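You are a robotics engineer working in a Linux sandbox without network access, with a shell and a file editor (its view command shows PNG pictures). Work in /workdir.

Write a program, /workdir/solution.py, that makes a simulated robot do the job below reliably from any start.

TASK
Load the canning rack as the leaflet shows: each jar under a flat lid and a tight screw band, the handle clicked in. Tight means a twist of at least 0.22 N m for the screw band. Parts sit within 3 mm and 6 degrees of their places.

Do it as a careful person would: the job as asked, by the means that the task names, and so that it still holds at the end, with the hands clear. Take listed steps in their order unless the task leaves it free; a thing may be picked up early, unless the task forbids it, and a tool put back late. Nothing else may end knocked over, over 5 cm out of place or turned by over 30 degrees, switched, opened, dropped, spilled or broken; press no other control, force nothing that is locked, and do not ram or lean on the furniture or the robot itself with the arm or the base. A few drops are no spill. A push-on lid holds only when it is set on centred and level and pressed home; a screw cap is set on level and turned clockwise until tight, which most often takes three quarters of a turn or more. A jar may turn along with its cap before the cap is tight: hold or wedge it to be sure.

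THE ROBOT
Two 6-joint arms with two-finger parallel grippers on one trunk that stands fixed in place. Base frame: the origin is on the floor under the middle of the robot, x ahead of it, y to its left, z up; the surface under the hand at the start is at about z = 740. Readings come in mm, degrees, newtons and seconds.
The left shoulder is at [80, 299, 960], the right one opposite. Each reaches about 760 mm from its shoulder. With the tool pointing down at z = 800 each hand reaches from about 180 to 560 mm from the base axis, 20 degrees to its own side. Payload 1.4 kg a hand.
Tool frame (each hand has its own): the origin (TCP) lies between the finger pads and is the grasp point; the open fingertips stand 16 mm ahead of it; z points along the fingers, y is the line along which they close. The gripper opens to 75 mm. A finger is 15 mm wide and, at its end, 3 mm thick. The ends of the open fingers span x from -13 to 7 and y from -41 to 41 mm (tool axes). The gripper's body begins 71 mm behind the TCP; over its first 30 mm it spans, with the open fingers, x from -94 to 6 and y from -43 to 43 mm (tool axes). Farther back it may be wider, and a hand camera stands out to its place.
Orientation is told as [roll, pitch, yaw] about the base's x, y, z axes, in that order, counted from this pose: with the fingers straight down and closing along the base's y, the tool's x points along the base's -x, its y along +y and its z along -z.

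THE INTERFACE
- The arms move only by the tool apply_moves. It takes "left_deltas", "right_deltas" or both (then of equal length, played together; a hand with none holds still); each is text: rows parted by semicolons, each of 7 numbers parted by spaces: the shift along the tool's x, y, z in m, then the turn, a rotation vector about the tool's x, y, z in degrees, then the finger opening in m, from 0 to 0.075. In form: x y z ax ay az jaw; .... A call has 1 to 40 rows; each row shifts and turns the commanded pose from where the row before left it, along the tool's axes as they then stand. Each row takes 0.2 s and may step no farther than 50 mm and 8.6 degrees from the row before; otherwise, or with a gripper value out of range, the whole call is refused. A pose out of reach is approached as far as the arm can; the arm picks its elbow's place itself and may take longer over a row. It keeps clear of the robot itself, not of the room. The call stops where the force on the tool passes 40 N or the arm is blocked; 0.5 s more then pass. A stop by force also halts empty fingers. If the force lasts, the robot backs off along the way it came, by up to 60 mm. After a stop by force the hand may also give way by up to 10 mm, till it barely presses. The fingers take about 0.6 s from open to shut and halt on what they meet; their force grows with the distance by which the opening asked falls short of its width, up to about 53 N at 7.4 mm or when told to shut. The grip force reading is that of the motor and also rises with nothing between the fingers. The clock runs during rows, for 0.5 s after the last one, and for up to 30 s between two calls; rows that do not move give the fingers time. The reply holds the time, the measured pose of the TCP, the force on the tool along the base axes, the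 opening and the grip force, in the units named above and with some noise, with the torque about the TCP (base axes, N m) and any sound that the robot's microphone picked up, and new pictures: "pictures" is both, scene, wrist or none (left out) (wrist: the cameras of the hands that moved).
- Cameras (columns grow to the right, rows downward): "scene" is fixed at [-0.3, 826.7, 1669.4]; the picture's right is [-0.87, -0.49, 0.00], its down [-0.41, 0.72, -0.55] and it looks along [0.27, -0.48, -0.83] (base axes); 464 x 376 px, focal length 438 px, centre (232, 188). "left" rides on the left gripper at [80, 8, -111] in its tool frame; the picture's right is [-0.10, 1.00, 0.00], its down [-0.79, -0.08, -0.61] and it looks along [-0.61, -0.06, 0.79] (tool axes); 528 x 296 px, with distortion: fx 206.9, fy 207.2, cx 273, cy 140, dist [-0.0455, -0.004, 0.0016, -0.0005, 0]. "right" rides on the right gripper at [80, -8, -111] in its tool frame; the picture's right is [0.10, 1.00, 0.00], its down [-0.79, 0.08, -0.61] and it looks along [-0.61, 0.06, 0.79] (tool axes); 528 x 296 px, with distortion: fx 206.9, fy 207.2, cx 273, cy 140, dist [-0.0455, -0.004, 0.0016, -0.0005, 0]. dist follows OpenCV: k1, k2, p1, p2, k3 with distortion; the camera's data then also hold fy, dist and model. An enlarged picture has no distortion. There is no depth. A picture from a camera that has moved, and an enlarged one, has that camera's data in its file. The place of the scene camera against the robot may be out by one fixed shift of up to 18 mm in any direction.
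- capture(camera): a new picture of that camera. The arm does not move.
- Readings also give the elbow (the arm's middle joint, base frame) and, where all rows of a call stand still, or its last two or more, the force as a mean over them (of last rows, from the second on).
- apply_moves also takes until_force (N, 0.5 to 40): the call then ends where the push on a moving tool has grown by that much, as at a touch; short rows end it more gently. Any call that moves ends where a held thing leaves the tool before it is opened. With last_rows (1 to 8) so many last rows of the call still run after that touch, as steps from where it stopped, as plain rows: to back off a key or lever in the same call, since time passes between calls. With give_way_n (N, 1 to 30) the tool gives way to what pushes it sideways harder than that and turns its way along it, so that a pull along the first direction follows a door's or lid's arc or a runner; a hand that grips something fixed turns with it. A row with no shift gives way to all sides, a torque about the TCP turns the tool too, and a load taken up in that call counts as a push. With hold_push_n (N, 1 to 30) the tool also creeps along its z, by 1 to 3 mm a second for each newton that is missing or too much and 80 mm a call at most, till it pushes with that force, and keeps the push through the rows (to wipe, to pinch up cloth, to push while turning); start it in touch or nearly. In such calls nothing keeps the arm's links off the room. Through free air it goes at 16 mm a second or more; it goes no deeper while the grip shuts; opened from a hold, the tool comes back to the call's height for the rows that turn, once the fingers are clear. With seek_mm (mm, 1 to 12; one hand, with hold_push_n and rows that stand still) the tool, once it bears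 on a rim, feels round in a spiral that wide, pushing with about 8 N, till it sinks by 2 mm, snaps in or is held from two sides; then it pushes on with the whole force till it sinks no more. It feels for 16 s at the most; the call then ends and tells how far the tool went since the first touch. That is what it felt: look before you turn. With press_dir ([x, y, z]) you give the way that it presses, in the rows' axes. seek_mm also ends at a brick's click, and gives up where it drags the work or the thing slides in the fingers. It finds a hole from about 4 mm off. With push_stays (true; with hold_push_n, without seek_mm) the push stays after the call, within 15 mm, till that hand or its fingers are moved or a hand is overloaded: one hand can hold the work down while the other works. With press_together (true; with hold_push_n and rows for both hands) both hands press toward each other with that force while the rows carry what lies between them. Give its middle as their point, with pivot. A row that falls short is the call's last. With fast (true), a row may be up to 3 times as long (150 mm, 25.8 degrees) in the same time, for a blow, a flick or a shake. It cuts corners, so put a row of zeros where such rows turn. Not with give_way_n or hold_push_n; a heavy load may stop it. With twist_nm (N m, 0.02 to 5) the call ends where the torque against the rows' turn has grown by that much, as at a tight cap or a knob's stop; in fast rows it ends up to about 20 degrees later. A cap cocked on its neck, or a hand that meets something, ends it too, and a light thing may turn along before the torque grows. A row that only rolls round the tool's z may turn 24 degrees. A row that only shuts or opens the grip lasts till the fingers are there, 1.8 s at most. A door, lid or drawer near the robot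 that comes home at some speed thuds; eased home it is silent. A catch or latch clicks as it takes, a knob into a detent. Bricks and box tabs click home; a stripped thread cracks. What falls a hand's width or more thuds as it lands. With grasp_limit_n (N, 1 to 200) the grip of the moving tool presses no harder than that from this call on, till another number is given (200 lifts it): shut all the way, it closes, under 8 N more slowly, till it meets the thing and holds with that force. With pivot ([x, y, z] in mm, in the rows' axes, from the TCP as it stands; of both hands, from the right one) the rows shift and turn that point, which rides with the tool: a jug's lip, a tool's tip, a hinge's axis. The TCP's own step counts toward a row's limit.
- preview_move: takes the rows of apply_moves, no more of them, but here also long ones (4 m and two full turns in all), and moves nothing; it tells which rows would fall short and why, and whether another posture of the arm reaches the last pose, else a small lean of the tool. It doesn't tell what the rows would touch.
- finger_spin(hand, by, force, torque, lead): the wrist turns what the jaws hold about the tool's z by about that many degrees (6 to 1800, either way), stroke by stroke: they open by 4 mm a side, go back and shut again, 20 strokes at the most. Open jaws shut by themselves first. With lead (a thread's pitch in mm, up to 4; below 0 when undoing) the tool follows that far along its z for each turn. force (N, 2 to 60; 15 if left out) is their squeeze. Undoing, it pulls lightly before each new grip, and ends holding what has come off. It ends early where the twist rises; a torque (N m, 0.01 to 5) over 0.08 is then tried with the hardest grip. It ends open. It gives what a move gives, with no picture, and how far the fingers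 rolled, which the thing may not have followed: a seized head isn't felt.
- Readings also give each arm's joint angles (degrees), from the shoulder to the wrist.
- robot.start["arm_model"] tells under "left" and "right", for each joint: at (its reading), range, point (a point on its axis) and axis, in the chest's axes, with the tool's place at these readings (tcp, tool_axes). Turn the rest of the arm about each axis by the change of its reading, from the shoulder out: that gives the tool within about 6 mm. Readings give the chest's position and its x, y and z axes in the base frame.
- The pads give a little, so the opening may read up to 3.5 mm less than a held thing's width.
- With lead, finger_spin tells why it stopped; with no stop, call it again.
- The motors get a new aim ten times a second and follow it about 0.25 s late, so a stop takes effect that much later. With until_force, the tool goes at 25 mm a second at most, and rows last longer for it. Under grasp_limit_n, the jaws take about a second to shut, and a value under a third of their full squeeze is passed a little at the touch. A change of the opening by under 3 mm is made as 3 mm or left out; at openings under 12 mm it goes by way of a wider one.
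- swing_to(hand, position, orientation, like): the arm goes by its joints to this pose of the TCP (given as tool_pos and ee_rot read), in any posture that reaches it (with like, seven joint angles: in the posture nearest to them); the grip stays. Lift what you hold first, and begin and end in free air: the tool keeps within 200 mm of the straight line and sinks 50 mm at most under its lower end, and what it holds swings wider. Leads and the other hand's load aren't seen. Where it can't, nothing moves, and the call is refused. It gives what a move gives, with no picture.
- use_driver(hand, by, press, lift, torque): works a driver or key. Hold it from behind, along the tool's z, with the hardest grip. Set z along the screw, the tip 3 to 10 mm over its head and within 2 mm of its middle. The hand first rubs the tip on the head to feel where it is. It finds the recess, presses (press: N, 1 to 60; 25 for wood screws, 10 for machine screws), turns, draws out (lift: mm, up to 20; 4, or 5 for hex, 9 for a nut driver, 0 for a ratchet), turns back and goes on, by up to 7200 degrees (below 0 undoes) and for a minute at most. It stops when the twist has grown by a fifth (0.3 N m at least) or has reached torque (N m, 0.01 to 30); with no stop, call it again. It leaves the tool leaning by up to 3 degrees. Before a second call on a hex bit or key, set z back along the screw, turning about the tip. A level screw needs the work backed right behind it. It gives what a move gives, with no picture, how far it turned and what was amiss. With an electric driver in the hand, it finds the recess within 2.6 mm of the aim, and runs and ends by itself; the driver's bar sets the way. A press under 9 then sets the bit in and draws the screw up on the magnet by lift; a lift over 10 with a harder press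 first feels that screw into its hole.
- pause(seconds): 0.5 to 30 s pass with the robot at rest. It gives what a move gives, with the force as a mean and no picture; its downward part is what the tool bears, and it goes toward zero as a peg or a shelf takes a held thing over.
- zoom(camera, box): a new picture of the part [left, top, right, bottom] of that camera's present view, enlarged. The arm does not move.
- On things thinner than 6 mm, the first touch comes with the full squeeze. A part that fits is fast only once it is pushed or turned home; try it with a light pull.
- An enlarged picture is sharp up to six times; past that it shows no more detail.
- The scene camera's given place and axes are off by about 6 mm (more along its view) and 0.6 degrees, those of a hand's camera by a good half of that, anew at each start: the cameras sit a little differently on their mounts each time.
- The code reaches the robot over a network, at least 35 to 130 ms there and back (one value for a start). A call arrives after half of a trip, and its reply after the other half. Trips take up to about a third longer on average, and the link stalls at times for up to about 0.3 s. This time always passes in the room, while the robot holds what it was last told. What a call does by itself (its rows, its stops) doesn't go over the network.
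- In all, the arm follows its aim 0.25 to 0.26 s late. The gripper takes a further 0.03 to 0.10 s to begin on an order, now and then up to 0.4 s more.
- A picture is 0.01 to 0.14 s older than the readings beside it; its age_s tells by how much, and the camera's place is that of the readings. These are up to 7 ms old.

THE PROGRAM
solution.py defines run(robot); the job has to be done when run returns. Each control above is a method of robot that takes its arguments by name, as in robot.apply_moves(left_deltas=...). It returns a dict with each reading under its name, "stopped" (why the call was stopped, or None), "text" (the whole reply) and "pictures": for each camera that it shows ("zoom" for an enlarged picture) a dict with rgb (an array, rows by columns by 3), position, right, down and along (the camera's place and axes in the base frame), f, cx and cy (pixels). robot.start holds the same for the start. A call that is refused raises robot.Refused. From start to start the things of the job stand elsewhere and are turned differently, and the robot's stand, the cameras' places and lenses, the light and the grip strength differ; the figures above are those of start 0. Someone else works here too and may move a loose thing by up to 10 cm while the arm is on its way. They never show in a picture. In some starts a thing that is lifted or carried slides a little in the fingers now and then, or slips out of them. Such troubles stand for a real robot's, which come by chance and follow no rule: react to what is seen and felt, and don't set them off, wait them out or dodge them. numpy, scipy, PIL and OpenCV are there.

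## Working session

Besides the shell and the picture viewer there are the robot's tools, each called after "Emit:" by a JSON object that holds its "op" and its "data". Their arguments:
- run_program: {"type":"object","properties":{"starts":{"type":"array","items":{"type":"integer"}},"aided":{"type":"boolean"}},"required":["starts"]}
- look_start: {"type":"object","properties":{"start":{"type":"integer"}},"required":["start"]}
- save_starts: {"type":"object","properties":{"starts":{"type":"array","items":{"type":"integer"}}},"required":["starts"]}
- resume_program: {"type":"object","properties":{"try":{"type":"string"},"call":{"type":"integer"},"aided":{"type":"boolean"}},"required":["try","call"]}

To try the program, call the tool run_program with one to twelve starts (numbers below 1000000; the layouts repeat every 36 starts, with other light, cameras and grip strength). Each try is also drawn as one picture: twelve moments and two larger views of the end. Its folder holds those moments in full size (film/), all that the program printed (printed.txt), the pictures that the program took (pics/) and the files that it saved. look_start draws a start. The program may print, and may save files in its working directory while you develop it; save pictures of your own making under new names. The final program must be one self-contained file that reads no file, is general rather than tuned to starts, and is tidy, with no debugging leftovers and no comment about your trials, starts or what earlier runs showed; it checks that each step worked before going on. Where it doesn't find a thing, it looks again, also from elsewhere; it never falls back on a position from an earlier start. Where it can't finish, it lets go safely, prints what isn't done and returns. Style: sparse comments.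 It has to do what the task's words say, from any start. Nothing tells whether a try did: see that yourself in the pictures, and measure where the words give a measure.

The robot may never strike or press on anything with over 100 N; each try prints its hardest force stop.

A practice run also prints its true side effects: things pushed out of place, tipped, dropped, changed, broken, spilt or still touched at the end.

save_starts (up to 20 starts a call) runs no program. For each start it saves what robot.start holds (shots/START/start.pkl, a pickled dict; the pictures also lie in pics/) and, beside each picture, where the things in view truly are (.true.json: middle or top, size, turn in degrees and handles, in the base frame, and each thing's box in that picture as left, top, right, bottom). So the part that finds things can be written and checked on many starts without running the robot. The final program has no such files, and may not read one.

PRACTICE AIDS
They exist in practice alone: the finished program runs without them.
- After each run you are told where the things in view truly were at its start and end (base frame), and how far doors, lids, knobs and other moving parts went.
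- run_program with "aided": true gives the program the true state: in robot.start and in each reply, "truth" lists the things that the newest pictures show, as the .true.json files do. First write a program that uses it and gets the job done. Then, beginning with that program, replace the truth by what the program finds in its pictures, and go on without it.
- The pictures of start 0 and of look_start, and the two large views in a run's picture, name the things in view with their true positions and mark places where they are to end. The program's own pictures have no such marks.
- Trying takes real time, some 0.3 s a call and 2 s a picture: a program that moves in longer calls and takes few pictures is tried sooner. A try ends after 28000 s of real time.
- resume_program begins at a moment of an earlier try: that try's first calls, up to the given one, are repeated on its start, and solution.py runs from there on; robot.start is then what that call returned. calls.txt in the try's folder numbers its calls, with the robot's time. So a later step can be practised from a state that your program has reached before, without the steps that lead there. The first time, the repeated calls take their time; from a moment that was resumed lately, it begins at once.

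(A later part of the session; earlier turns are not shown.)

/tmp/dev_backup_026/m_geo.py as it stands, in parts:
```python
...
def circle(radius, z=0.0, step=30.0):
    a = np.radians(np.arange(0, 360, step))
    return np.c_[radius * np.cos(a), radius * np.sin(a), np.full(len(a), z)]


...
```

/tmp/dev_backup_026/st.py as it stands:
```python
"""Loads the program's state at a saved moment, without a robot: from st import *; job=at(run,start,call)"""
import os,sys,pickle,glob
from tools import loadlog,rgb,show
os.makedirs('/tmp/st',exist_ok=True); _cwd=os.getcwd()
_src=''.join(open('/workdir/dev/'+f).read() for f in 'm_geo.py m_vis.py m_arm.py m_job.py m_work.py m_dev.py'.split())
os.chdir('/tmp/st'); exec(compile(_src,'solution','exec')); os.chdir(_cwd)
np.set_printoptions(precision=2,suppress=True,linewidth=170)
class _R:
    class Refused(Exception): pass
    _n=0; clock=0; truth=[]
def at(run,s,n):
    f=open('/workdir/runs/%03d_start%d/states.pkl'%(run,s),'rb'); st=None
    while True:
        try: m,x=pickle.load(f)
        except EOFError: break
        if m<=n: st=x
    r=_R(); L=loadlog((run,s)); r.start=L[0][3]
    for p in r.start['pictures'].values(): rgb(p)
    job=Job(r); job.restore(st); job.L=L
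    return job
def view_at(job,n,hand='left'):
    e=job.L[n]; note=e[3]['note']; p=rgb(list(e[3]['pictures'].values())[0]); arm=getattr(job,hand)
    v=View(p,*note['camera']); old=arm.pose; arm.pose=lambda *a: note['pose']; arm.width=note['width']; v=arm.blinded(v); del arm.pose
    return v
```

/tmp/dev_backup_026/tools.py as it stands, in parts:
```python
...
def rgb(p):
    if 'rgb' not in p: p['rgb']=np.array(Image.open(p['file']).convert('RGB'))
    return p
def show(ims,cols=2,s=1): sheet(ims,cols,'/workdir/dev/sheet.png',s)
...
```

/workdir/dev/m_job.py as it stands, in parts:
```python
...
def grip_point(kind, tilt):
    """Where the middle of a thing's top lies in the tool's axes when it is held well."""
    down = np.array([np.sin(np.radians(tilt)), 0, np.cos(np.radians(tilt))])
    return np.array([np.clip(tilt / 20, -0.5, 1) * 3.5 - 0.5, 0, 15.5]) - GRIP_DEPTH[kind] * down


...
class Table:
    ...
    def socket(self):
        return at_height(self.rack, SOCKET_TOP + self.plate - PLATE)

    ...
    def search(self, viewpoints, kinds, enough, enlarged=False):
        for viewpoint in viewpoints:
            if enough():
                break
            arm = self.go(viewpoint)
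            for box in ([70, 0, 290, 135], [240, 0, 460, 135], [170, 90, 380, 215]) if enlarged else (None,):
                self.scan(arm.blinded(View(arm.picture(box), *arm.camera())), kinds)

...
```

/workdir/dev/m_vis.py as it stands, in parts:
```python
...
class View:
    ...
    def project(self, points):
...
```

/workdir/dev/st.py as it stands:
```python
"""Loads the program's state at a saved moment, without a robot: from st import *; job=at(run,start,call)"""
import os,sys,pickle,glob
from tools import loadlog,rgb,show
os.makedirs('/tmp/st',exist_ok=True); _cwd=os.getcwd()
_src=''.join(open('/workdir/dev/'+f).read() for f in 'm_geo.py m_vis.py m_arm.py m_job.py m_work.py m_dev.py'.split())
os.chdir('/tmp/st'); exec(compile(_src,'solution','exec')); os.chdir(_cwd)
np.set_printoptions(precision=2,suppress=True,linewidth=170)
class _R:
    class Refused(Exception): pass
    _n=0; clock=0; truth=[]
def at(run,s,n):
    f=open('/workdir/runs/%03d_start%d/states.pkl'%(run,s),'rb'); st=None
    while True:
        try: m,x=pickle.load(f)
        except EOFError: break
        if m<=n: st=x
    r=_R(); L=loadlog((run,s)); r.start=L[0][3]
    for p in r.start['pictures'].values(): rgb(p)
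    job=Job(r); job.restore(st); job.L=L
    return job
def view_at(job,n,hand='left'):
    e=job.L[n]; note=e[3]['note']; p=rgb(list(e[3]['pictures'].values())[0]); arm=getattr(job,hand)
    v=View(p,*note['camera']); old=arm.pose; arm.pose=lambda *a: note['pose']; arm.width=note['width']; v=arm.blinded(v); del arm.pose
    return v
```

View /workdir/runs/034_start33/film.png

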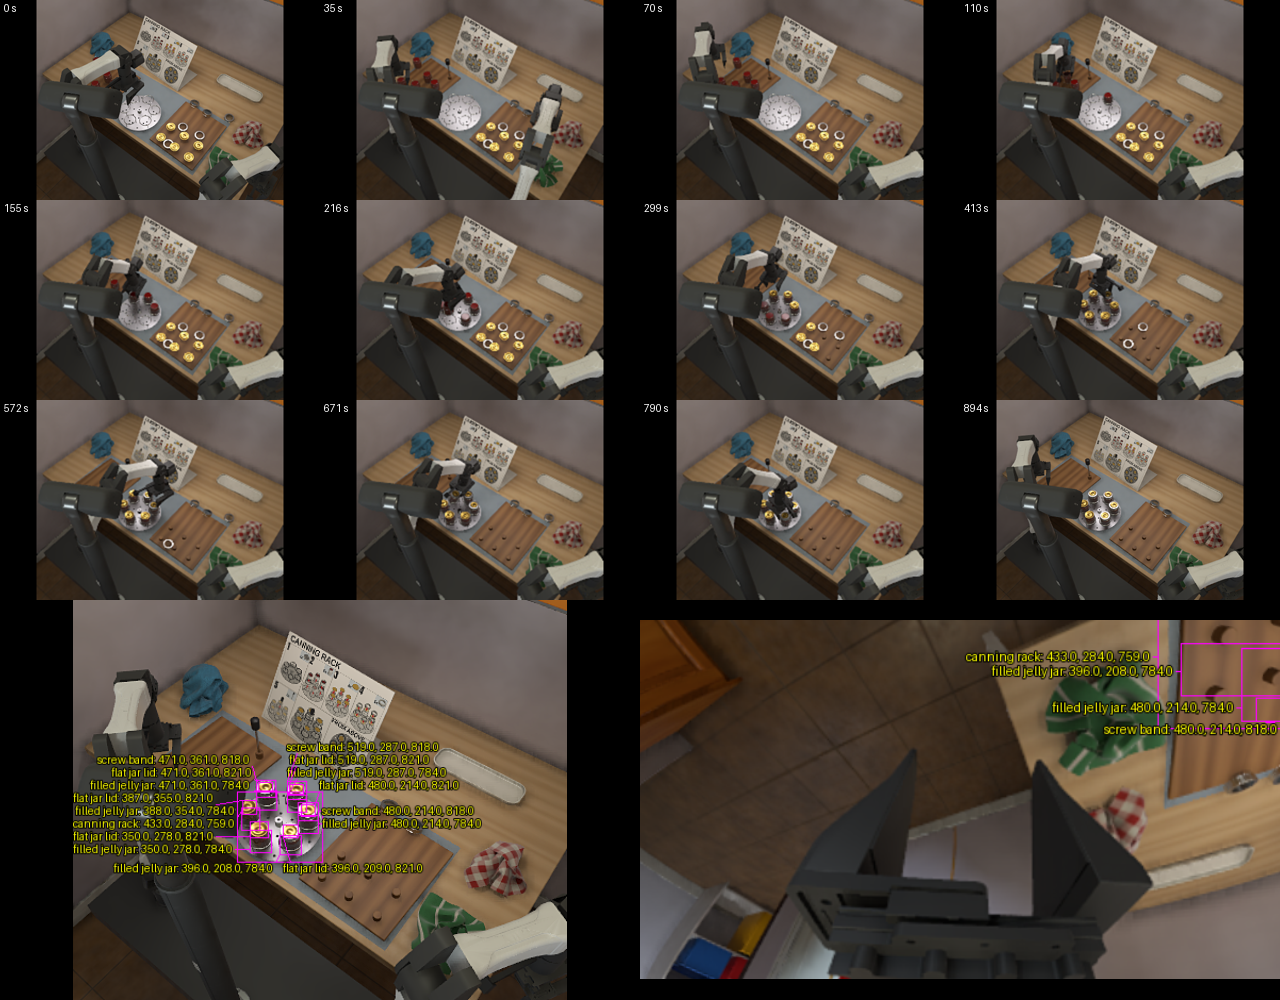

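```bash
cd /workdir/dev; show(){ awk -v a=$2 -v b=$3 '/^[0-9]/{n=$1} n>=a && n<=b' ../runs/034_start$1/notes.txt | grep -v -E " travel | track " | cut -c1-170; }; show 34 655 720; echo; show 65 680 706; echo; show 35 690 716
```

```text
655 920s scan ((band [623.2 -76.3 761.0] 0.37) (band [497.1 -18.5 761.0] 0.51))
   identify band [495.9 -17.6 763.4] [-1.3 0.9 2.4] share 1.00/0.5 lean [-21.6 0.0 -0.0]
   identify band [495.9 -17.6 763.0] [0.02 0.02 -0.46] share 1.00/0.5 lean [-21.6 0.0 0.0]
661 926s pick left band [495.9 -17.6 763.0] (71.57 -21.08 25)
663 928s at [-0.61 0.31 -0.98] 58.81
664 930s width 53.60
668 934s hold [0.1 0.0 6.0] [-6.3 0.9 11.5] 0.81 [-12.8 10.6 0.8]
671 936s hold [-6.3 0.9 11.5] [-0.0 2.5 5.4] 1.01 [-18.4 9.3 0.3]
674 938s hold [-0.0 2.5 5.4] [-0.1 2.5 5.6] 0.99 [-17.3 10.8 0.0]
   identify band [339.5 117.4 825.6] [-10.0 2.8 -2.2] share 0.43/0.85 lean [4.7 -26.5 2.4]
   identify lid [347.2 115.2 822.6] [-2.3 0.6 0.5] share 0.98/0.5 lean [-0.13 1.17 0.00]
   identify jar [343.2 117.1 825.5] [-6.2 2.5 5.6] share 0.25/0.85 lean [-0.00 0.00 0.00]
680 943s review 3 3 (3)
680 943s TROUBLE the band can't be lined up with its jar
682 946s == 3 (5 5 3 3 5 5)
685 948s hold [-0.1 2.5 5.6] [-0.3 2.4 5.7] 0.91 [-17.2 11.8 -0.0]
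688 949s hold [-0.3 2.4 5.7] [-0.1 2.5 5.6] 0.99 [-17.8 10.7 0.0]
691 951s hold [-0.1 2.5 5.6] [-0.2 2.5 5.7] 1.01 [-17.1 10.9 -0.0]
   identify band [341.1 119.3 828.9] [-8.4 4.4 0.9] share 0.47/0.85 lean [9.1 15.5 -0.0]
   identify lid [347.6 115.6 823.0] [-2.0 0.7 0.7] share 0.97/0.5 lean [-0.14 0.60 0.00]
   identify jar [345.2 115.2 810.2] [-4.3 0.3 -9.9] share 0.23/0.85 lean [0.00 0.00 0.00]
697 956s review 3 3 (3)
697 956s TROUBLE the band can't be lined up with its jar
699 959s == 3 (5 5 3 3 5 5)
703 965s put down band [357.8 -117.6 764.0] [-2.6 0.5 8.4]
   identify band [351.4 -120.0 764.2] [-3.8 -2.9 0.2] share 1.00/0.5 lean [-0.30 0.01 0.00]
709 970s pick left band [351.4 -120.0 764.2] (12.25 -39.71 20)
713 976s at [-0.30 0.73 0.49] 66.83
714 977s width 54.00
718 982s hold [-0.6 -0.0 7.2] [-0.7 -0.0 7.2] 0.95 [0.31 -0.14 -0.00]
   identify lid [346.2 114.9 823.0] [-3.3 0.0 0.7] share 1.01/0.85 lean [1.37 1.38 0.00]
718 982s target lid [-3.3 0.0 0.7] 1.94 None

680 1005s pick left band [503.1 20.5 763.1] (80.02 57.73 -5)
686 1013s at [-0.90 -0.34 -0.57] 47.45
687 1014s width 54.80
691 1020s hold [-3.1 -0.0 5.8] [-1.9 -1.9 5.4] 0.81 [14.2 6.8 1.0]
694 1022s hold [-1.9 -1.9 5.4] [-1.7 -2.0 5.2] 0.85 [16.4 -0.9 0.0]
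697 1025s hold [-1.7 -2.0 5.2] [-1.8 -1.9 5.3] 0.92 [15.6 -5.4 -0.0]
   identify band [248.3 290.3 824.3] [-4.4 2.5 -4.8] share 0.41/0.85 lean [-20.6 -5.9 2.9]
   identify lid [252.8 288.3 823.0] [0.08 0.52 -0.26] share 0.97/0.5 lean [0.9 2.5 0.0]
   identify jar [259.4 285.0 818.9] [6.6 -2.8 -2.1] share 0.29/0.85 lean [-0.00 -0.00 0.00]
703 1030s review 2 3 (3)
703 1030s TROUBLE the band can't be lined up with its jar
705 1033s == 2 (5 5 3 5 5 5)

   identify band [320.0 -23.1 760.2] [-0.62 0.08 -1.10] share 0.96/0.5 lean [0.2 -17.3 0.0]
694 911s pick left band [320.0 -23.1 760.2] (40.17 -21.11 30)
696 914s at [-0.65 -0.07 0.12] 114.00
697 915s width 54.50
701 920s hold [-0.1 0.0 6.9] [-0.2 -0.6 6.2] 0.97 [4.7 -4.2 0.1]
704 922s hold [-0.2 -0.6 6.2] [-0.2 -0.6 6.3] 0.97 [5.3 -3.1 -0.0]
707 923s hold [-0.2 -0.6 6.3] [-0.2 -0.6 6.2] 0.97 [5.4 -2.7 0.0]
   identify band [494.7 98.3 854.8] [-21.8 6.9 26.0] share 0.74/0.5 lean [-0.31 -0.30 -0.02]
   identify lid [513.9 89.2 822.8] [-2.6 -2.2 -0.2] share 1.00/0.5 lean [0.7 2.0 0.0]
   identify jar [516.5 90.3 830.7] [0.0 -1.1 10.0] share 0.42/0.85 lean [-0.00 -0.00 0.00]
713 929s review 4 3 (3)
713 929s TROUBLE the band can't be lined up with its jar
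715 932s == 4 (5 3 3 3 3 5)
```

```bash
cd /workdir/dev; show(){ awk -v a=$2 -v b=$3 '/^[0-9]/{n=$1} n>=a && n<=b' ../runs/034_start$1/notes.txt | grep -v -E " travel " | cut -c1-170; }; show 34 890 1300
```

```text
893 1257s tight ([-1.2 2.4 0.5] 0.67) 
893 1257s == 5 (5 5 5 5 5 5)
896 1262s locate handle [566.9 359.4 913.2] 0.83
896 1262s pick left handle [568.2 359.5 912.1] (20.00 6.66 30)
900 1267s at [0.3 -1.0 -1.5] 68.48
901 1268s width 25.90
905 1273s track 3 [-1.24 -0.76 -0.54] 746.57
906 1273s socket False
909 1275s track 3 [-1.7 0.5 -0.3] 746.17
910 1275s socket [-1.5 0.3 0.0]
913 1278s rod 29.74 [-5.5 2.5 0.0] 0.79 False
917 1283s land [0.00 0.00 0.00] [2.7 1.1 3.0] 3.51
923 1291s land [0.00 0.00 0.00] [0.5 1.4 2.9] 3.36
932 1302s land [-2.2 0.0 0.0] [-3.1 -0.7 2.6] 3.72
940 1312s land [2.2 0.0 0.0] [2.0 0.1 2.7] 3.40
949 1324s land [0.0 -2.2 0.0] [0.3 -2.2 2.8] 3.54
958 1335s land [0.0 2.2 0.0] [-0.4 1.7 2.6] 3.37
964 1343s land [-2.2 -2.2 0.0] [-1.7 -0.6 2.6] 3.18
973 1354s land [-2.2 2.2 0.0] [-1.9 4.3 2.9] 3.70
982 1365s land [2.2 -2.2 0.0] [4.1 -1.7 2.4] 3.53
989 1374s land [2.2 2.2 0.0] [2.5 3.0 2.5] 3.25
995 1382s land [-4.4 0.0 0.0] [-4.4 0.3 2.7] 3.38
1001 1389s land [4.4 0.0 0.0] [4.5 0.9 2.2] 3.05
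1005 1395s land [-4.4 -2.2 0.0] [-4.7 -1.1 2.5] 3.21
1013 1405s land [-4.4 2.2 0.0] [-4.2 2.6 2.5] 3.28
1018 1411s land [4.4 -2.2 0.0] [5.3 -1.7 2.6] 3.58
1027 1423s land [4.4 2.2 0.0] [4.9 1.3 2.4] 2.89
1027 1423s TROUBLE the handle does not go into its socket
1029 1425s == 5 (5 5 5 5 5 5)
1032 1428s track 3 [-0.55 0.66 -0.19] 746.54
1033 1428s socket [-0.32 0.35 -0.00]
1036 1430s rod 29.73 [-6.1 -1.2 0.0] 0.81 False
1045 1442s land [0.00 0.00 0.00] [1.8 0.3 2.9] 3.28
1054 1453s land [0.00 0.00 0.00] [-0.6 1.1 2.5] 3.32
1062 1463s land [-2.2 0.0 0.0] [-1.6 0.7 2.8] 3.50
1071 1474s land [2.2 0.0 0.0] [1.8 0.4 2.1] 2.84
1080 1486s land [0.0 -2.2 0.0] [0.1 -2.6 2.5] 3.01
1089 1497s land [0.0 2.2 0.0] [0.5 1.3 2.5] 3.27
1094 1504s land [-2.2 -2.2 0.0] [-1.5 -1.5 2.5] 3.28
1100 1511s land [-2.2 2.2 0.0] [-1.8 3.0 2.6] 3.30
1109 1522s land [2.2 -2.2 0.0] [2.2 -2.8 2.5] 3.16
1118 1534s land [2.2 2.2 0.0] [1.5 4.1 2.4] 3.07
1124 1541s land [-4.4 0.0 0.0] [-6.4 -0.1 1.1] -15.93
1125 1543s down [-30.8 11.9 -22.8] False
1126 1544s TROUBLE the handle does not go into its socket
1128 1546s == 5 (5 5 5 5 5 5)
1131 1548s track 4 [-0.13 0.44 -0.12] 746.98
1132 1548s socket False
1135 1550s track 4 [-0.02 -0.56 -0.37] 746.07
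1136 1550s socket [-0.12 -0.39 0.00]
1139 1553s rod 29.73 [-7.2 -1.6 0.0] 0.78 False
1145 1562s land [0.00 0.00 0.00] [-0.6 1.4 -2.4] -1.58
1152 1570s land [0.00 0.00 0.00] [0.1 -0.5 -2.4] -1.64
1161 1582s land [-2.2 0.0 0.0] [-5.2 0.5 -7.1] -26.72
1162 1583s down [-25.3 11.0 -26.7] False
1163 1584s TROUBLE the handle does not go into its socket
1165 1586s == 5 (5 5 5 5 5 5)
1168 1589s track 3 [0.23 0.08 0.44] 746.02
1169 1589s socket False
1172 1590s track 4 [0.32 0.54 0.23] 746.63
1173 1590s socket [-0.14 -0.37 0.00]
1176 1593s rod 29.73 [-7.5 -0.1 0.0] 0.85 False
1184 1604s land [0.00 0.00 0.00] [-1.2 0.7 -2.6] -2.64
1189 1611s land [0.00 0.00 0.00] [0.2 0.6 -2.9] -2.27
1198 1622s land [-2.2 0.0 0.0] [-5.1 0.4 -5.7] -25.60
1199 1623s down [-25.7 11.1 -26.7] False
1200 1624s TROUBLE the handle does not go into its socket
1202 1626s == 5 (5 5 5 5 5 5)
1205 1629s track 3 [-0.31 0.29 0.16] 746.40
1206 1629s socket [-0.40 0.06 0.00]
1209 1632s rod 29.73 [-7.5 0.0 0.0] 0.70 False
1218 1644s land [0.00 0.00 0.00] [-2.4 -0.4 -4.1] -28.20
1219 1645s down [-25.9 9.8 -27.6] False
1220 1646s TROUBLE the handle does not go into its socket
1222 1648s == 5 (5 5 5 5 5 5)
1225 1651s track 3 [-0.37 0.24 0.22] 747.21
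1226 1651s socket False
1229 1653s track 3 [-1.19 -0.03 -0.14] 746.83
1230 1653s socket [-0.99 -0.32 0.00]
1233 1656s rod 29.73 [-8.9 0.3 0.0] 0.87 False
1242 1667s land [0.00 0.00 0.00] [-2.8 0.4 -2.4] -1.93
1246 1673s land [0.00 0.00 0.00] [0.4 0.6 -2.6] -1.80
1255 1684s land [-2.2 0.0 0.0] [-2.0 1.1 -2.5] -1.63
1259 1690s land [2.2 0.0 0.0] [3.0 -0.6 -5.6] -17.56
1260 1691s down [2.2 -0.6 -23.6] False
1261 1692s push 7 [3.6 -0.3 -24.7] False
1262 1694s push 11 [4.4 0.2 -24.2] False
1263 1695s push 14 [5.2 0.2 -23.7] False
1264 1696s push 17 [4.5 0.5 -23.6] False
1265 !! apply_moves None ['heard: snap']
1265 1698s push 21 [3.9 3.1 -25.3] True
1270 1707s end (5 5 5 5 5 5) True
```

```bash
cd /workdir/dev; show(){ awk -v a=$2 -v b=$3 '/^[0-9]/{n=$1} n>=a && n<=b' ../runs/034_start$1/notes.txt | grep -v -E " travel | at | width " | cut -c1-200; }; show 35 540 695
```

```text
542 726s band height -0.77 3.05
544 728s regrip [-0.11 0.98 0.47]
546 734s stroke [3.3 2.0 1.4] [-0.04 -0.18 0.08]
   identify band [595.8 211.5 824.6] [0.41 -0.45 0.59] share 0.88/0.5 lean [0.13 -0.32 0.00]
551 740s band height -1.79 4.06
554 744s regrip [-0.5 0.9 -3.7]
556 750s stroke [1.8 4.7 1.0] [-0.03 -0.27 0.15]
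   identify band [595.8 211.6 823.8] [-0.05 0.07 -0.10] share 0.85/0.5 lean [0.14 -0.28 0.00]
561 756s band height -2.63 4.90
563 759s regrip [-0.15 0.74 1.18]
565 764s stroke [2.5 4.7 1.8] [-0.06 -0.18 0.10]
   identify band [595.5 211.6 824.2] [-0.31 -0.00 0.39] share 0.91/0.5 lean [0.16 -0.34 0.00]
570 771s band height -2.24 4.51
570 771s wedge plan 34 -1.00 80.00
573 774s regrip [0.90 -0.60 0.38]
574 776s before 
576 779s wedge -14.00 12.88 0.13 
577 780s wedge -18.00 14.05 0.15 
578 781s wedge -22.00 15.59 0.32 
579 782s wedge -26.00 16.56 0.58 
   identify band [596.1 213.4 823.9] [0.6 1.8 -0.3] share 0.83/0.5 lean [-0.01 -0.16 0.00]
584 789s tight ([-0.6 -0.9 -2.5] 0.16) 
584 789s == 4 (5 3 3 3 3 5)
   identify band [324.1 -27.0 761.4] [0.70 -0.39 -0.43] share 1.00/0.5 lean [0.3 -19.7 0.0]
587 793s pick left band [324.1 -27.0 761.4] (27.04 -6.12 25)
595 803s put down band [324.1 -27.0 761.4] [-0.85 -0.37 0.33]
   identify band [324.3 -27.1 762.1] [1.09 0.27 0.65] share 0.95/0.5 lean [-0.0 -19.9 1.4]
   identify band [323.9 -27.1 761.1] [-0.37 0.02 -1.00] share 0.95/0.5 lean [0.6 -20.3 0.1]
604 812s pick left band [323.9 -27.1 761.1] (27.77 -6.06 25)
612 822s put down band [323.9 -27.1 761.1] [-1.34 0.84 -0.23]
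   identify band [323.3 -26.3 761.8] [0.69 -0.05 0.76] share 0.95/0.5 lean [0.2 -19.1 0.0]
   identify band [323.1 -26.0 760.6] [-0.21 0.25 -1.20] share 0.96/0.5 lean [0.5 -19.4 0.0]
621 830s pick left band [323.1 -26.0 760.6] (27.37 -6.10 25)
630 842s put down band [323.1 -26.0 760.6] [-0.60 0.76 -0.21]
   identify band [322.7 -25.6 761.9] [0.20 -0.37 1.24] share 0.95/0.5 lean [0.1 -18.6 0.0]
   identify band [322.7 -25.3 760.6] [0.09 0.34 -1.24] share 0.96/0.5 lean [0.4 -19.0 0.0]
639 850s pick left band [322.7 -25.3 760.6] (27.22 -6.11 25)
648 861s put down band [322.7 -25.3 760.6] [-1.17 1.17 0.27]
   identify band [322.4 -24.2 761.8] [0.79 -0.03 1.16] share 0.93/0.5 lean [-0.1 -18.3 1.3]
   identify band [322.0 -24.2 760.4] [-0.36 -0.01 -1.39] share 0.96/0.5 lean [0.4 -18.7 0.1]
657 870s pick left band [322.0 -24.2 760.4] (26.98 -6.01 25)
666 881s put down band [322.0 -24.2 760.4] [0.11 0.55 -0.11]
   identify band [321.3 -24.7 761.2] [-0.85 -1.07 0.81] share 0.93/0.5 lean [-0.2 -17.8 1.2]
672 887s TROUBLE no band could be brought within reach
674 890s == 4 (5 3 3 3 3 5)
   identify band [321.0 -24.1 760.1] [-0.25 0.54 -1.09] share 0.99/0.5 lean [0.3 -18.0 0.0]
677 892s pick left band [321.0 -24.1 760.1] (26.74 -6.18 25)
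685 902s put down band [321.0 -24.1 760.1] [-1.6 0.7 -0.0]
   identify band [320.7 -23.2 761.3] [1.21 0.27 1.23] share 1.00/0.5 lean [-0.0 -17.0 0.0]
   identify band [320.0 -23.1 760.2] [-0.62 0.08 -1.10] share 0.96/0.5 lean [0.2 -17.3 0.0]
694 911s pick left band [320.0 -23.1 760.2] (40.17 -21.11 30)
```

```bash
cd /workdir/dev; cat > t1.py <<'E'
from st import *
job=at(34,34,893)
t=29.74; top=grip_point('handle',30)+[0,0,0]; down=np.array([np.sin(np.radians(t)),0,np.cos(np.radians(t))]); foot=top+160*down
ims=[]
for n in (896,905,909,906,910,913):
    v=view_at(job,n); p,axes=job.L[n][3]['note']['pose']
    im=v.rgb.copy(); s=2; im=cv2.resize(im,None,fx=s,fy=s,interpolation=cv2.INTER_CUBIC)
    def dr(P,c):
        for u in v.project(P): cv2.circle(im,(int((u[0]+.5)*s),int((u[1]+.5)*s)),2,c,-1)
    tip=p+axes@foot; ax=-axes@down
    if n>900:
        for z in (0,30,60,90): dr(tip+z*ax+circle(4),(0,255,0))
        dr(job.socket()+circle(4.5),(255,0,0)); dr(job.socket()+circle(12),(255,0,0))
    ims.append(im)
show(ims,2,0.9)
for n in range(896,906):
    r=job.L[n][3]
    if 'left_tool_pos' in r: print(n,job.L[n][1],r['left_tool_pos'],r['left_ee_rot'],r['left_force'],r['left_torque'],r['left_grip_width'])
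E
python3 t1.py
```

```text
897 apply_moves [562.9, 357.9, 926.1] [-1.5, -24.8, 11.6] [3.5, 0.5, 0.9] [0.02, 0.04, 0.01] 74.7
898 apply_moves [563.4, 359.1, 889.5] [-1.8, -24.4, 11.6] [0.3, -1.2, 1.2] [0.01, -0.01, 0.06] 74.7
899 apply_moves [564.1, 355.3, 889.6] [-3.1, -24.4, 11.6] [0.3, -1.3, 0.3] [0.0, 0.01, 0.02] 74.7
900 apply_moves [563.9, 356.1, 889.7] [-2.5, -24.4, 11.6] [-0.3, -0.9, -0.3] [-0.03, -0.01, 0.0] 74.7
901 apply_moves [564.0, 355.8, 889.8] [-2.5, -24.4, 11.6] [-0.1, -0.6, 0.4] [0.0, -0.01, 0.01] 25.9
902 apply_moves [564.0, 356.6, 932.9] [-2.6, -24.7, 11.7] [-1.5, 0.0, -1.6] [0.02, -0.03, 0.01] 25.9
903 apply_moves [333.5, 213.2, 985.8] [-2.5, -23.4, -16.3] [1.1, -0.3, -0.2] [0.02, -0.03, 0.03] 25.9
904 swing_to [331.6, 213.6, 984.9] [-2.4, -23.1, -16.7] [1.2, 0.0, -0.8] [-0.01, -0.04, 0.05] 25.9
```

View /workdir/dev/sheet.png

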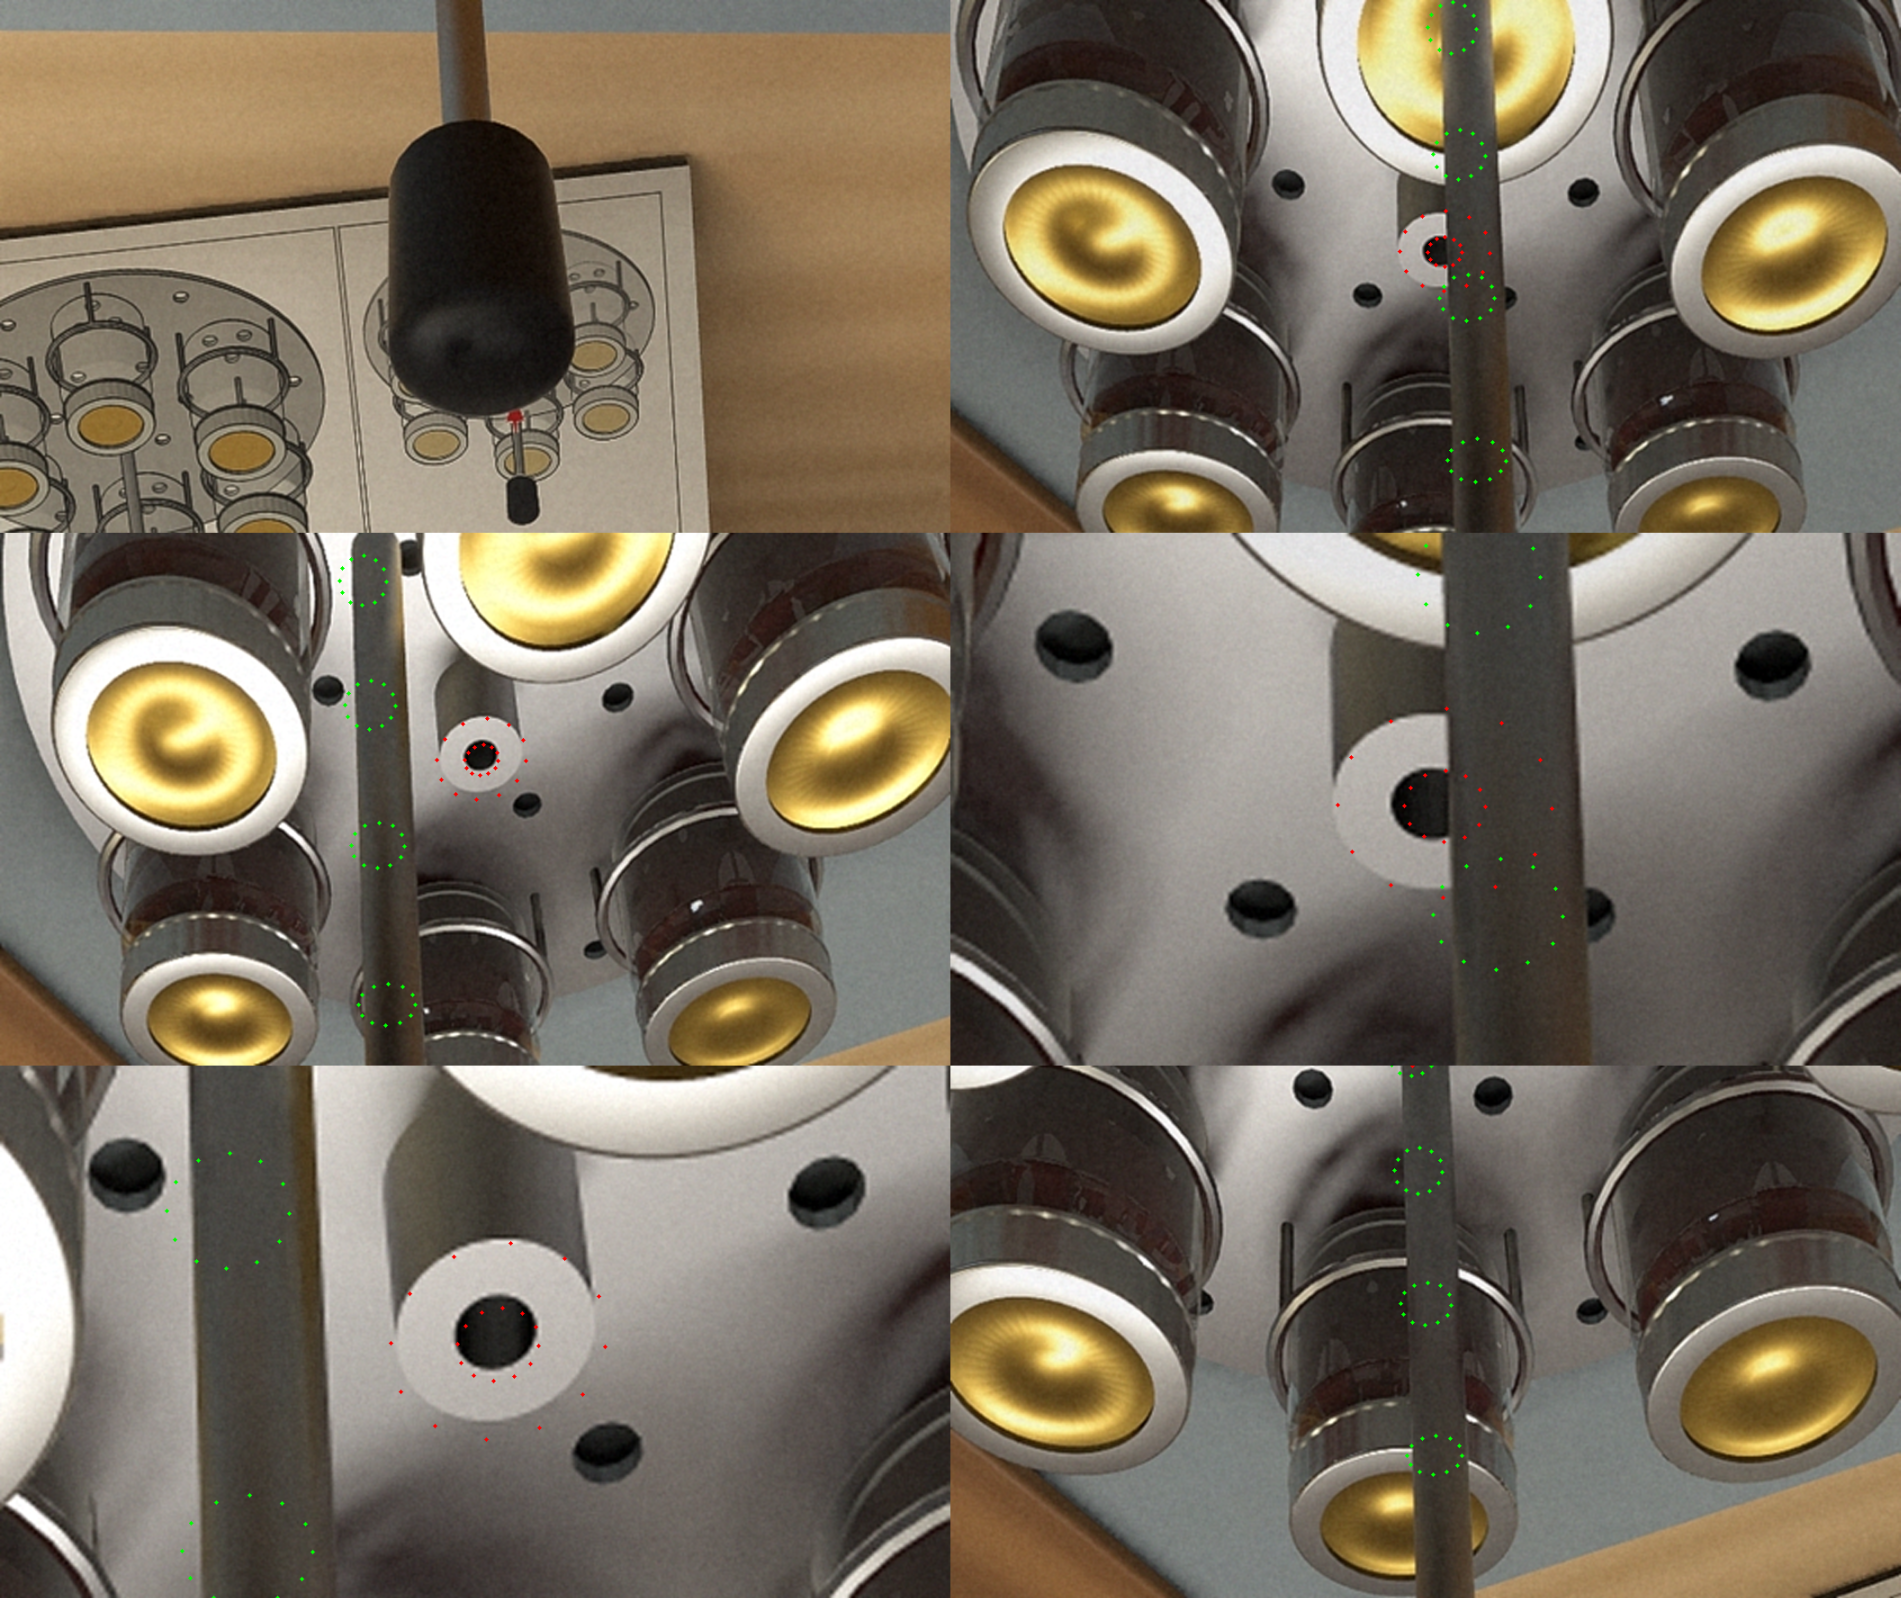

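```bash
cd /workdir/runs; cat > /tmp/slide.py <<'E'
import glob,re,numpy as np
for f in sorted(glob.glob('03[14]_start*/notes.txt')):
    kind=None; slip='left the tool' in open(f).read()
    for l in open(f):
        m=re.search(r'pick (left|right) (\w+) \[(.*?)\] \(\S+ \S+ (\S+)\)',l)
        if m: kind,t=m[2],int(m[4])
        m=re.search(r'^(\d+) .* hold \[(.*?)\] \[(.*?)\] (\S+) \[(.*?)\]',l)
        if m:
            d=np.array(m[3].split(),float)-np.array(m[2].split(),float)
            if np.linalg.norm(d)>3.5 and float(m[4])>.75 and t<36: print(f[:11],slip,m[1],kind,t,d.round(1),m[4],m[5])
E
python3 /tmp/slide.py | head -50; for s in 32 35 62 65 66 74 39 53 54 52; do grep -E " rod | land | socket " 034_start$s/notes.txt | cut -d' ' -f3- | sed 's/0\.00/0/g' | tr '\n' ';' | cut -c1-260; echo; done
```

```text
031_start20 False 77 jar 34 [-3.  -0.5  2.7] 0.89 0.13 0.88 0.00
031_start20 False 760 band 30 [ 5.8 -0.7 -9.8] 0.85 1.7 -5.3 -0.1
031_start23 False 521 band 30 [-9.5  1.1 12.9] 0.81 0.75 1.20 0.01
034_start34 True 78 jar 25 [ 1.6 -0.3  4.1] 0.93 0.51 1.07 -0.01
034_start34 True 668 band 25 [-6.4  0.9  5.5] 0.81 -12.8 10.6 0.8
034_start34 True 671 band 25 [ 6.3  1.6 -6.1] 1.01 -18.4 9.3 0.3
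034_start52 True 740 band 15 [-0.3  0.   3.7] 0.95 2.8 8.4 0.0
034_start53 False 124 jar 10 [1.8 0.1 6. ] 0.96 0.1 -2.0 -0.0
socket [-0.55 -0.20 0];rod 19.96 [-0.3 3.3 0.0] 0.92 True;land [0 0 0] [0.48 0.59 -1.37] -14.18;

socket False;socket [-1.5 0.0 0.0];rod 41.08 [2.3 1.4 -0.0] 0.94 False;land [0 0 0] [1.25 0.10 1.15] 1.98;land [0 0 0] [-1.8 0.1 -5.0] -20.93;

socket [0.08 -1.09 0];rod 30.41 [-2.3 0.0 -0.0] 0.77 False;land [0 0 0] [0.4 -0.9 2.2] 2.66;land [0 0 0] [0.5 -0.2 2.3] 2.43;land [-2.2 0.0 0.0] [-3.7 0.0 1.1] -16.65;

socket [-0.08 -0.05 -0];rod 10.18 [1.14 -0.01 -0] 0.92 True;land [0 0 0] [0.69 -0.25 0.80] 0.63;land [0 0 0] [-0.39 0.15 -0.59] -8.44;

socket False;socket [0.16 0.66 0];rod 37.77 [-4.4 1.7 -0.0] 0.87 False;land [0 0 0] [0.44 0.50 0.71] 1.30;land [0 0 0] [-2.2 1.0 -4.0] -21.24;

socket False;socket [-0.25 -0.20 0];rod 33.91 [-2.6 0.8 -0.0] 0.88 False;land [0 0 0] [2.1 1.4 2.3] 2.61;land [0 0 0] [0.7 1.2 2.2] 2.74;land [-2.2 0.0 0.0] [-3.9 1.5 -2.5] -19.78;

socket [-0.64 0.06 -0];rod 10.08 [-3.9 1.7 -0.0] 0.99 True;land [0 0 0] [1.03 -0.54 0.82] 0.77;land [0 0 0] [0.49 0.09 0.98] 0.74;land [-2.2 0.0 0.0] [-2.8 0.3 0.8] -9.91;

socket [-0.08 0.10 0];rod 25.05 [0.74 -1.01 0] 0.94 True;land [0 0 0] [0.9 -0.6 1.5] 2.01;land [0 0 0] [0.9 -0.4 1.5] 2.16;land [-2.2 0.0 0.0] [-1.6 0.2 0.0] -11.04;

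socket [0.11 -0.20 0];rod 34.21 [4.1 2.2 0.0] 0.77 False;land [0 0 0] [-3.0 1.2 -0.9] -0.79;land [0 0 0] [-0.6 -0.1 -4.8] -23.34;

socket [-0.16 -0.08 0];rod 30.38 [1.37 -0.26 -0] 0.95 False;land [0 0 0] [-2.3 0.5 -2.4] -22.27;
```

```bash
cd /workdir/dev; show(){ awk -v a=$2 -v b=$3 '/^[0-9]/{n=$1} n>=a && n<=b' ../runs/034_start$1/notes.txt | grep -v -E " travel | at | width " | cut -c1-260; }; show 52 815 895; echo; show 74 725 765;  show 74 832 880
```

```text
816 1158s scan ((band [670.9 -28.8 761.0] 0.34))
819 1161s scan ((band [670.9 -28.8 761.0] 0.34))
   identify band [631.4 -46.0 771.9] [-39.5 -17.2 10.9] share 0.34/0.5 lean [2.5 13.8 0.7]
   identify band [670.6 -25.9 762.0] [-0.3 2.9 1.0] share 1.00/0.5 lean [0.2 18.0 1.2]
   identify band [670.1 -26.1 761.7] [-0.47 -0.20 -0.31] share 0.99/0.5 lean [0.1 18.1 1.3]
830 1174s draw nearer right [670.1 -26.1 761.7]
   identify band [652.4 -48.1 764.6] [-9.2 0.5 2.9] share 0.91/0.5 lean [0.06 0.02 0.00]
839 1196s draw nearer right [652.4 -48.1 764.6]
   identify band [637.9 -69.3 764.7] [-5.4 1.0 0.1] share 0.98/0.5 lean [-0.01 0.12 0.00]
848 1207s draw nearer right [637.9 -69.3 764.7]
   identify band [624.2 -88.0 764.4] [-3.3 3.0 -0.2] share 0.97/0.5 lean [0.13 -0.31 0.00]
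858 1220s draw nearer right [624.2 -88.0 764.4]
   identify band [609.3 -106.8 764.5] [-3.2 2.1 0.1] share 1.00/0.5 lean [0.04 -0.02 -1.24]
868 1232s pick right band [609.3 -106.8 764.5] (43.58 19.08 25)
879 1248s put down band [408.1 -66.6 764.0] [-1.23 0.98 -0.40]
   identify band [401.8 -68.2 763.4] [-5.1 -2.6 -0.6] share 1.00/0.5 lean [-0.38 -0.25 0.00]
887 1262s pick left band [401.8 -68.2 763.4] (5.00 -46.51 15)
894 1271s hold [0.4 0.0 6.5] [1.7 0.1 5.5] 0.84 [-0.18 0.40 0.00]
   identify lid [443.3 237.3 823.2] [0.62 -0.20 -0.03] share 1.00/0.5 lean [0.1 1.8 0.0]
894 1271s target lid [0.62 -0.20 -0.03] 1.84 None

727 972s regrip [-0.35 0.42 1.29]
728 973s before 
730 976s wedge -14.00 12.70 0.56 
   identify band [568.2 339.2 825.4] [-0.0 2.2 0.6] share 0.94/0.5 lean [0.25 -0.35 0.00]
735 982s tight ([-4.1 -0.5 -0.8] 0.43) 
735 982s == 3 (5 5 3 3 5 5)
   identify band [708.9 -45.8 753.5] [5.2 4.0 -7.5] share 1.00/0.5 lean [-0.02 0.29 0.00]
740 992s draw nearer right [708.9 -45.8 753.5]
   identify band [698.3 -67.3 753.5] [0.00 0.00 0.00] share 0.00/0.85 lean [0.00 0.00 0.00]
752 1017s scan ((band [405.7 -143.5 761.0] 0.43))
757 1026s scan ((band [409.1 -152.1 761.0] 0.58))
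   identify band [403.8 -146.0 767.3] [-5.3 6.1 6.3] share 1.00/0.5 lean [-0.74 0.00 0.00]
760 1029s pick left band [403.8 -146.0 767.3] (24.14 -37.32 30)
834 1144s scan ((band [721.2 -101.6 761.0] 0.55))
   identify band [724.3 -102.8 753.2] [3.2 -1.2 -7.8] share 1.00/0.5 lean [0.00 0.28 0.00]
839 1153s draw nearer right [724.3 -102.8 753.2]
   identify band [705.4 -120.0 753.2] [-3.5 1.3 0.1] share 1.00/0.5 lean [0.11 -0.03 0.00]
854 1183s draw nearer right [705.4 -120.0 753.2]
   identify band [684.5 -136.7 753.6] [-4.4 0.6 0.3] share 1.00/0.5 lean [0.14 0.22 0.00]
865 1208s pick right band [684.5 -136.7 753.6] (44.11 14.51 41)
876 1225s put down band [408.5 -18.2 764.0] [0.7 0.9 2.2]
```

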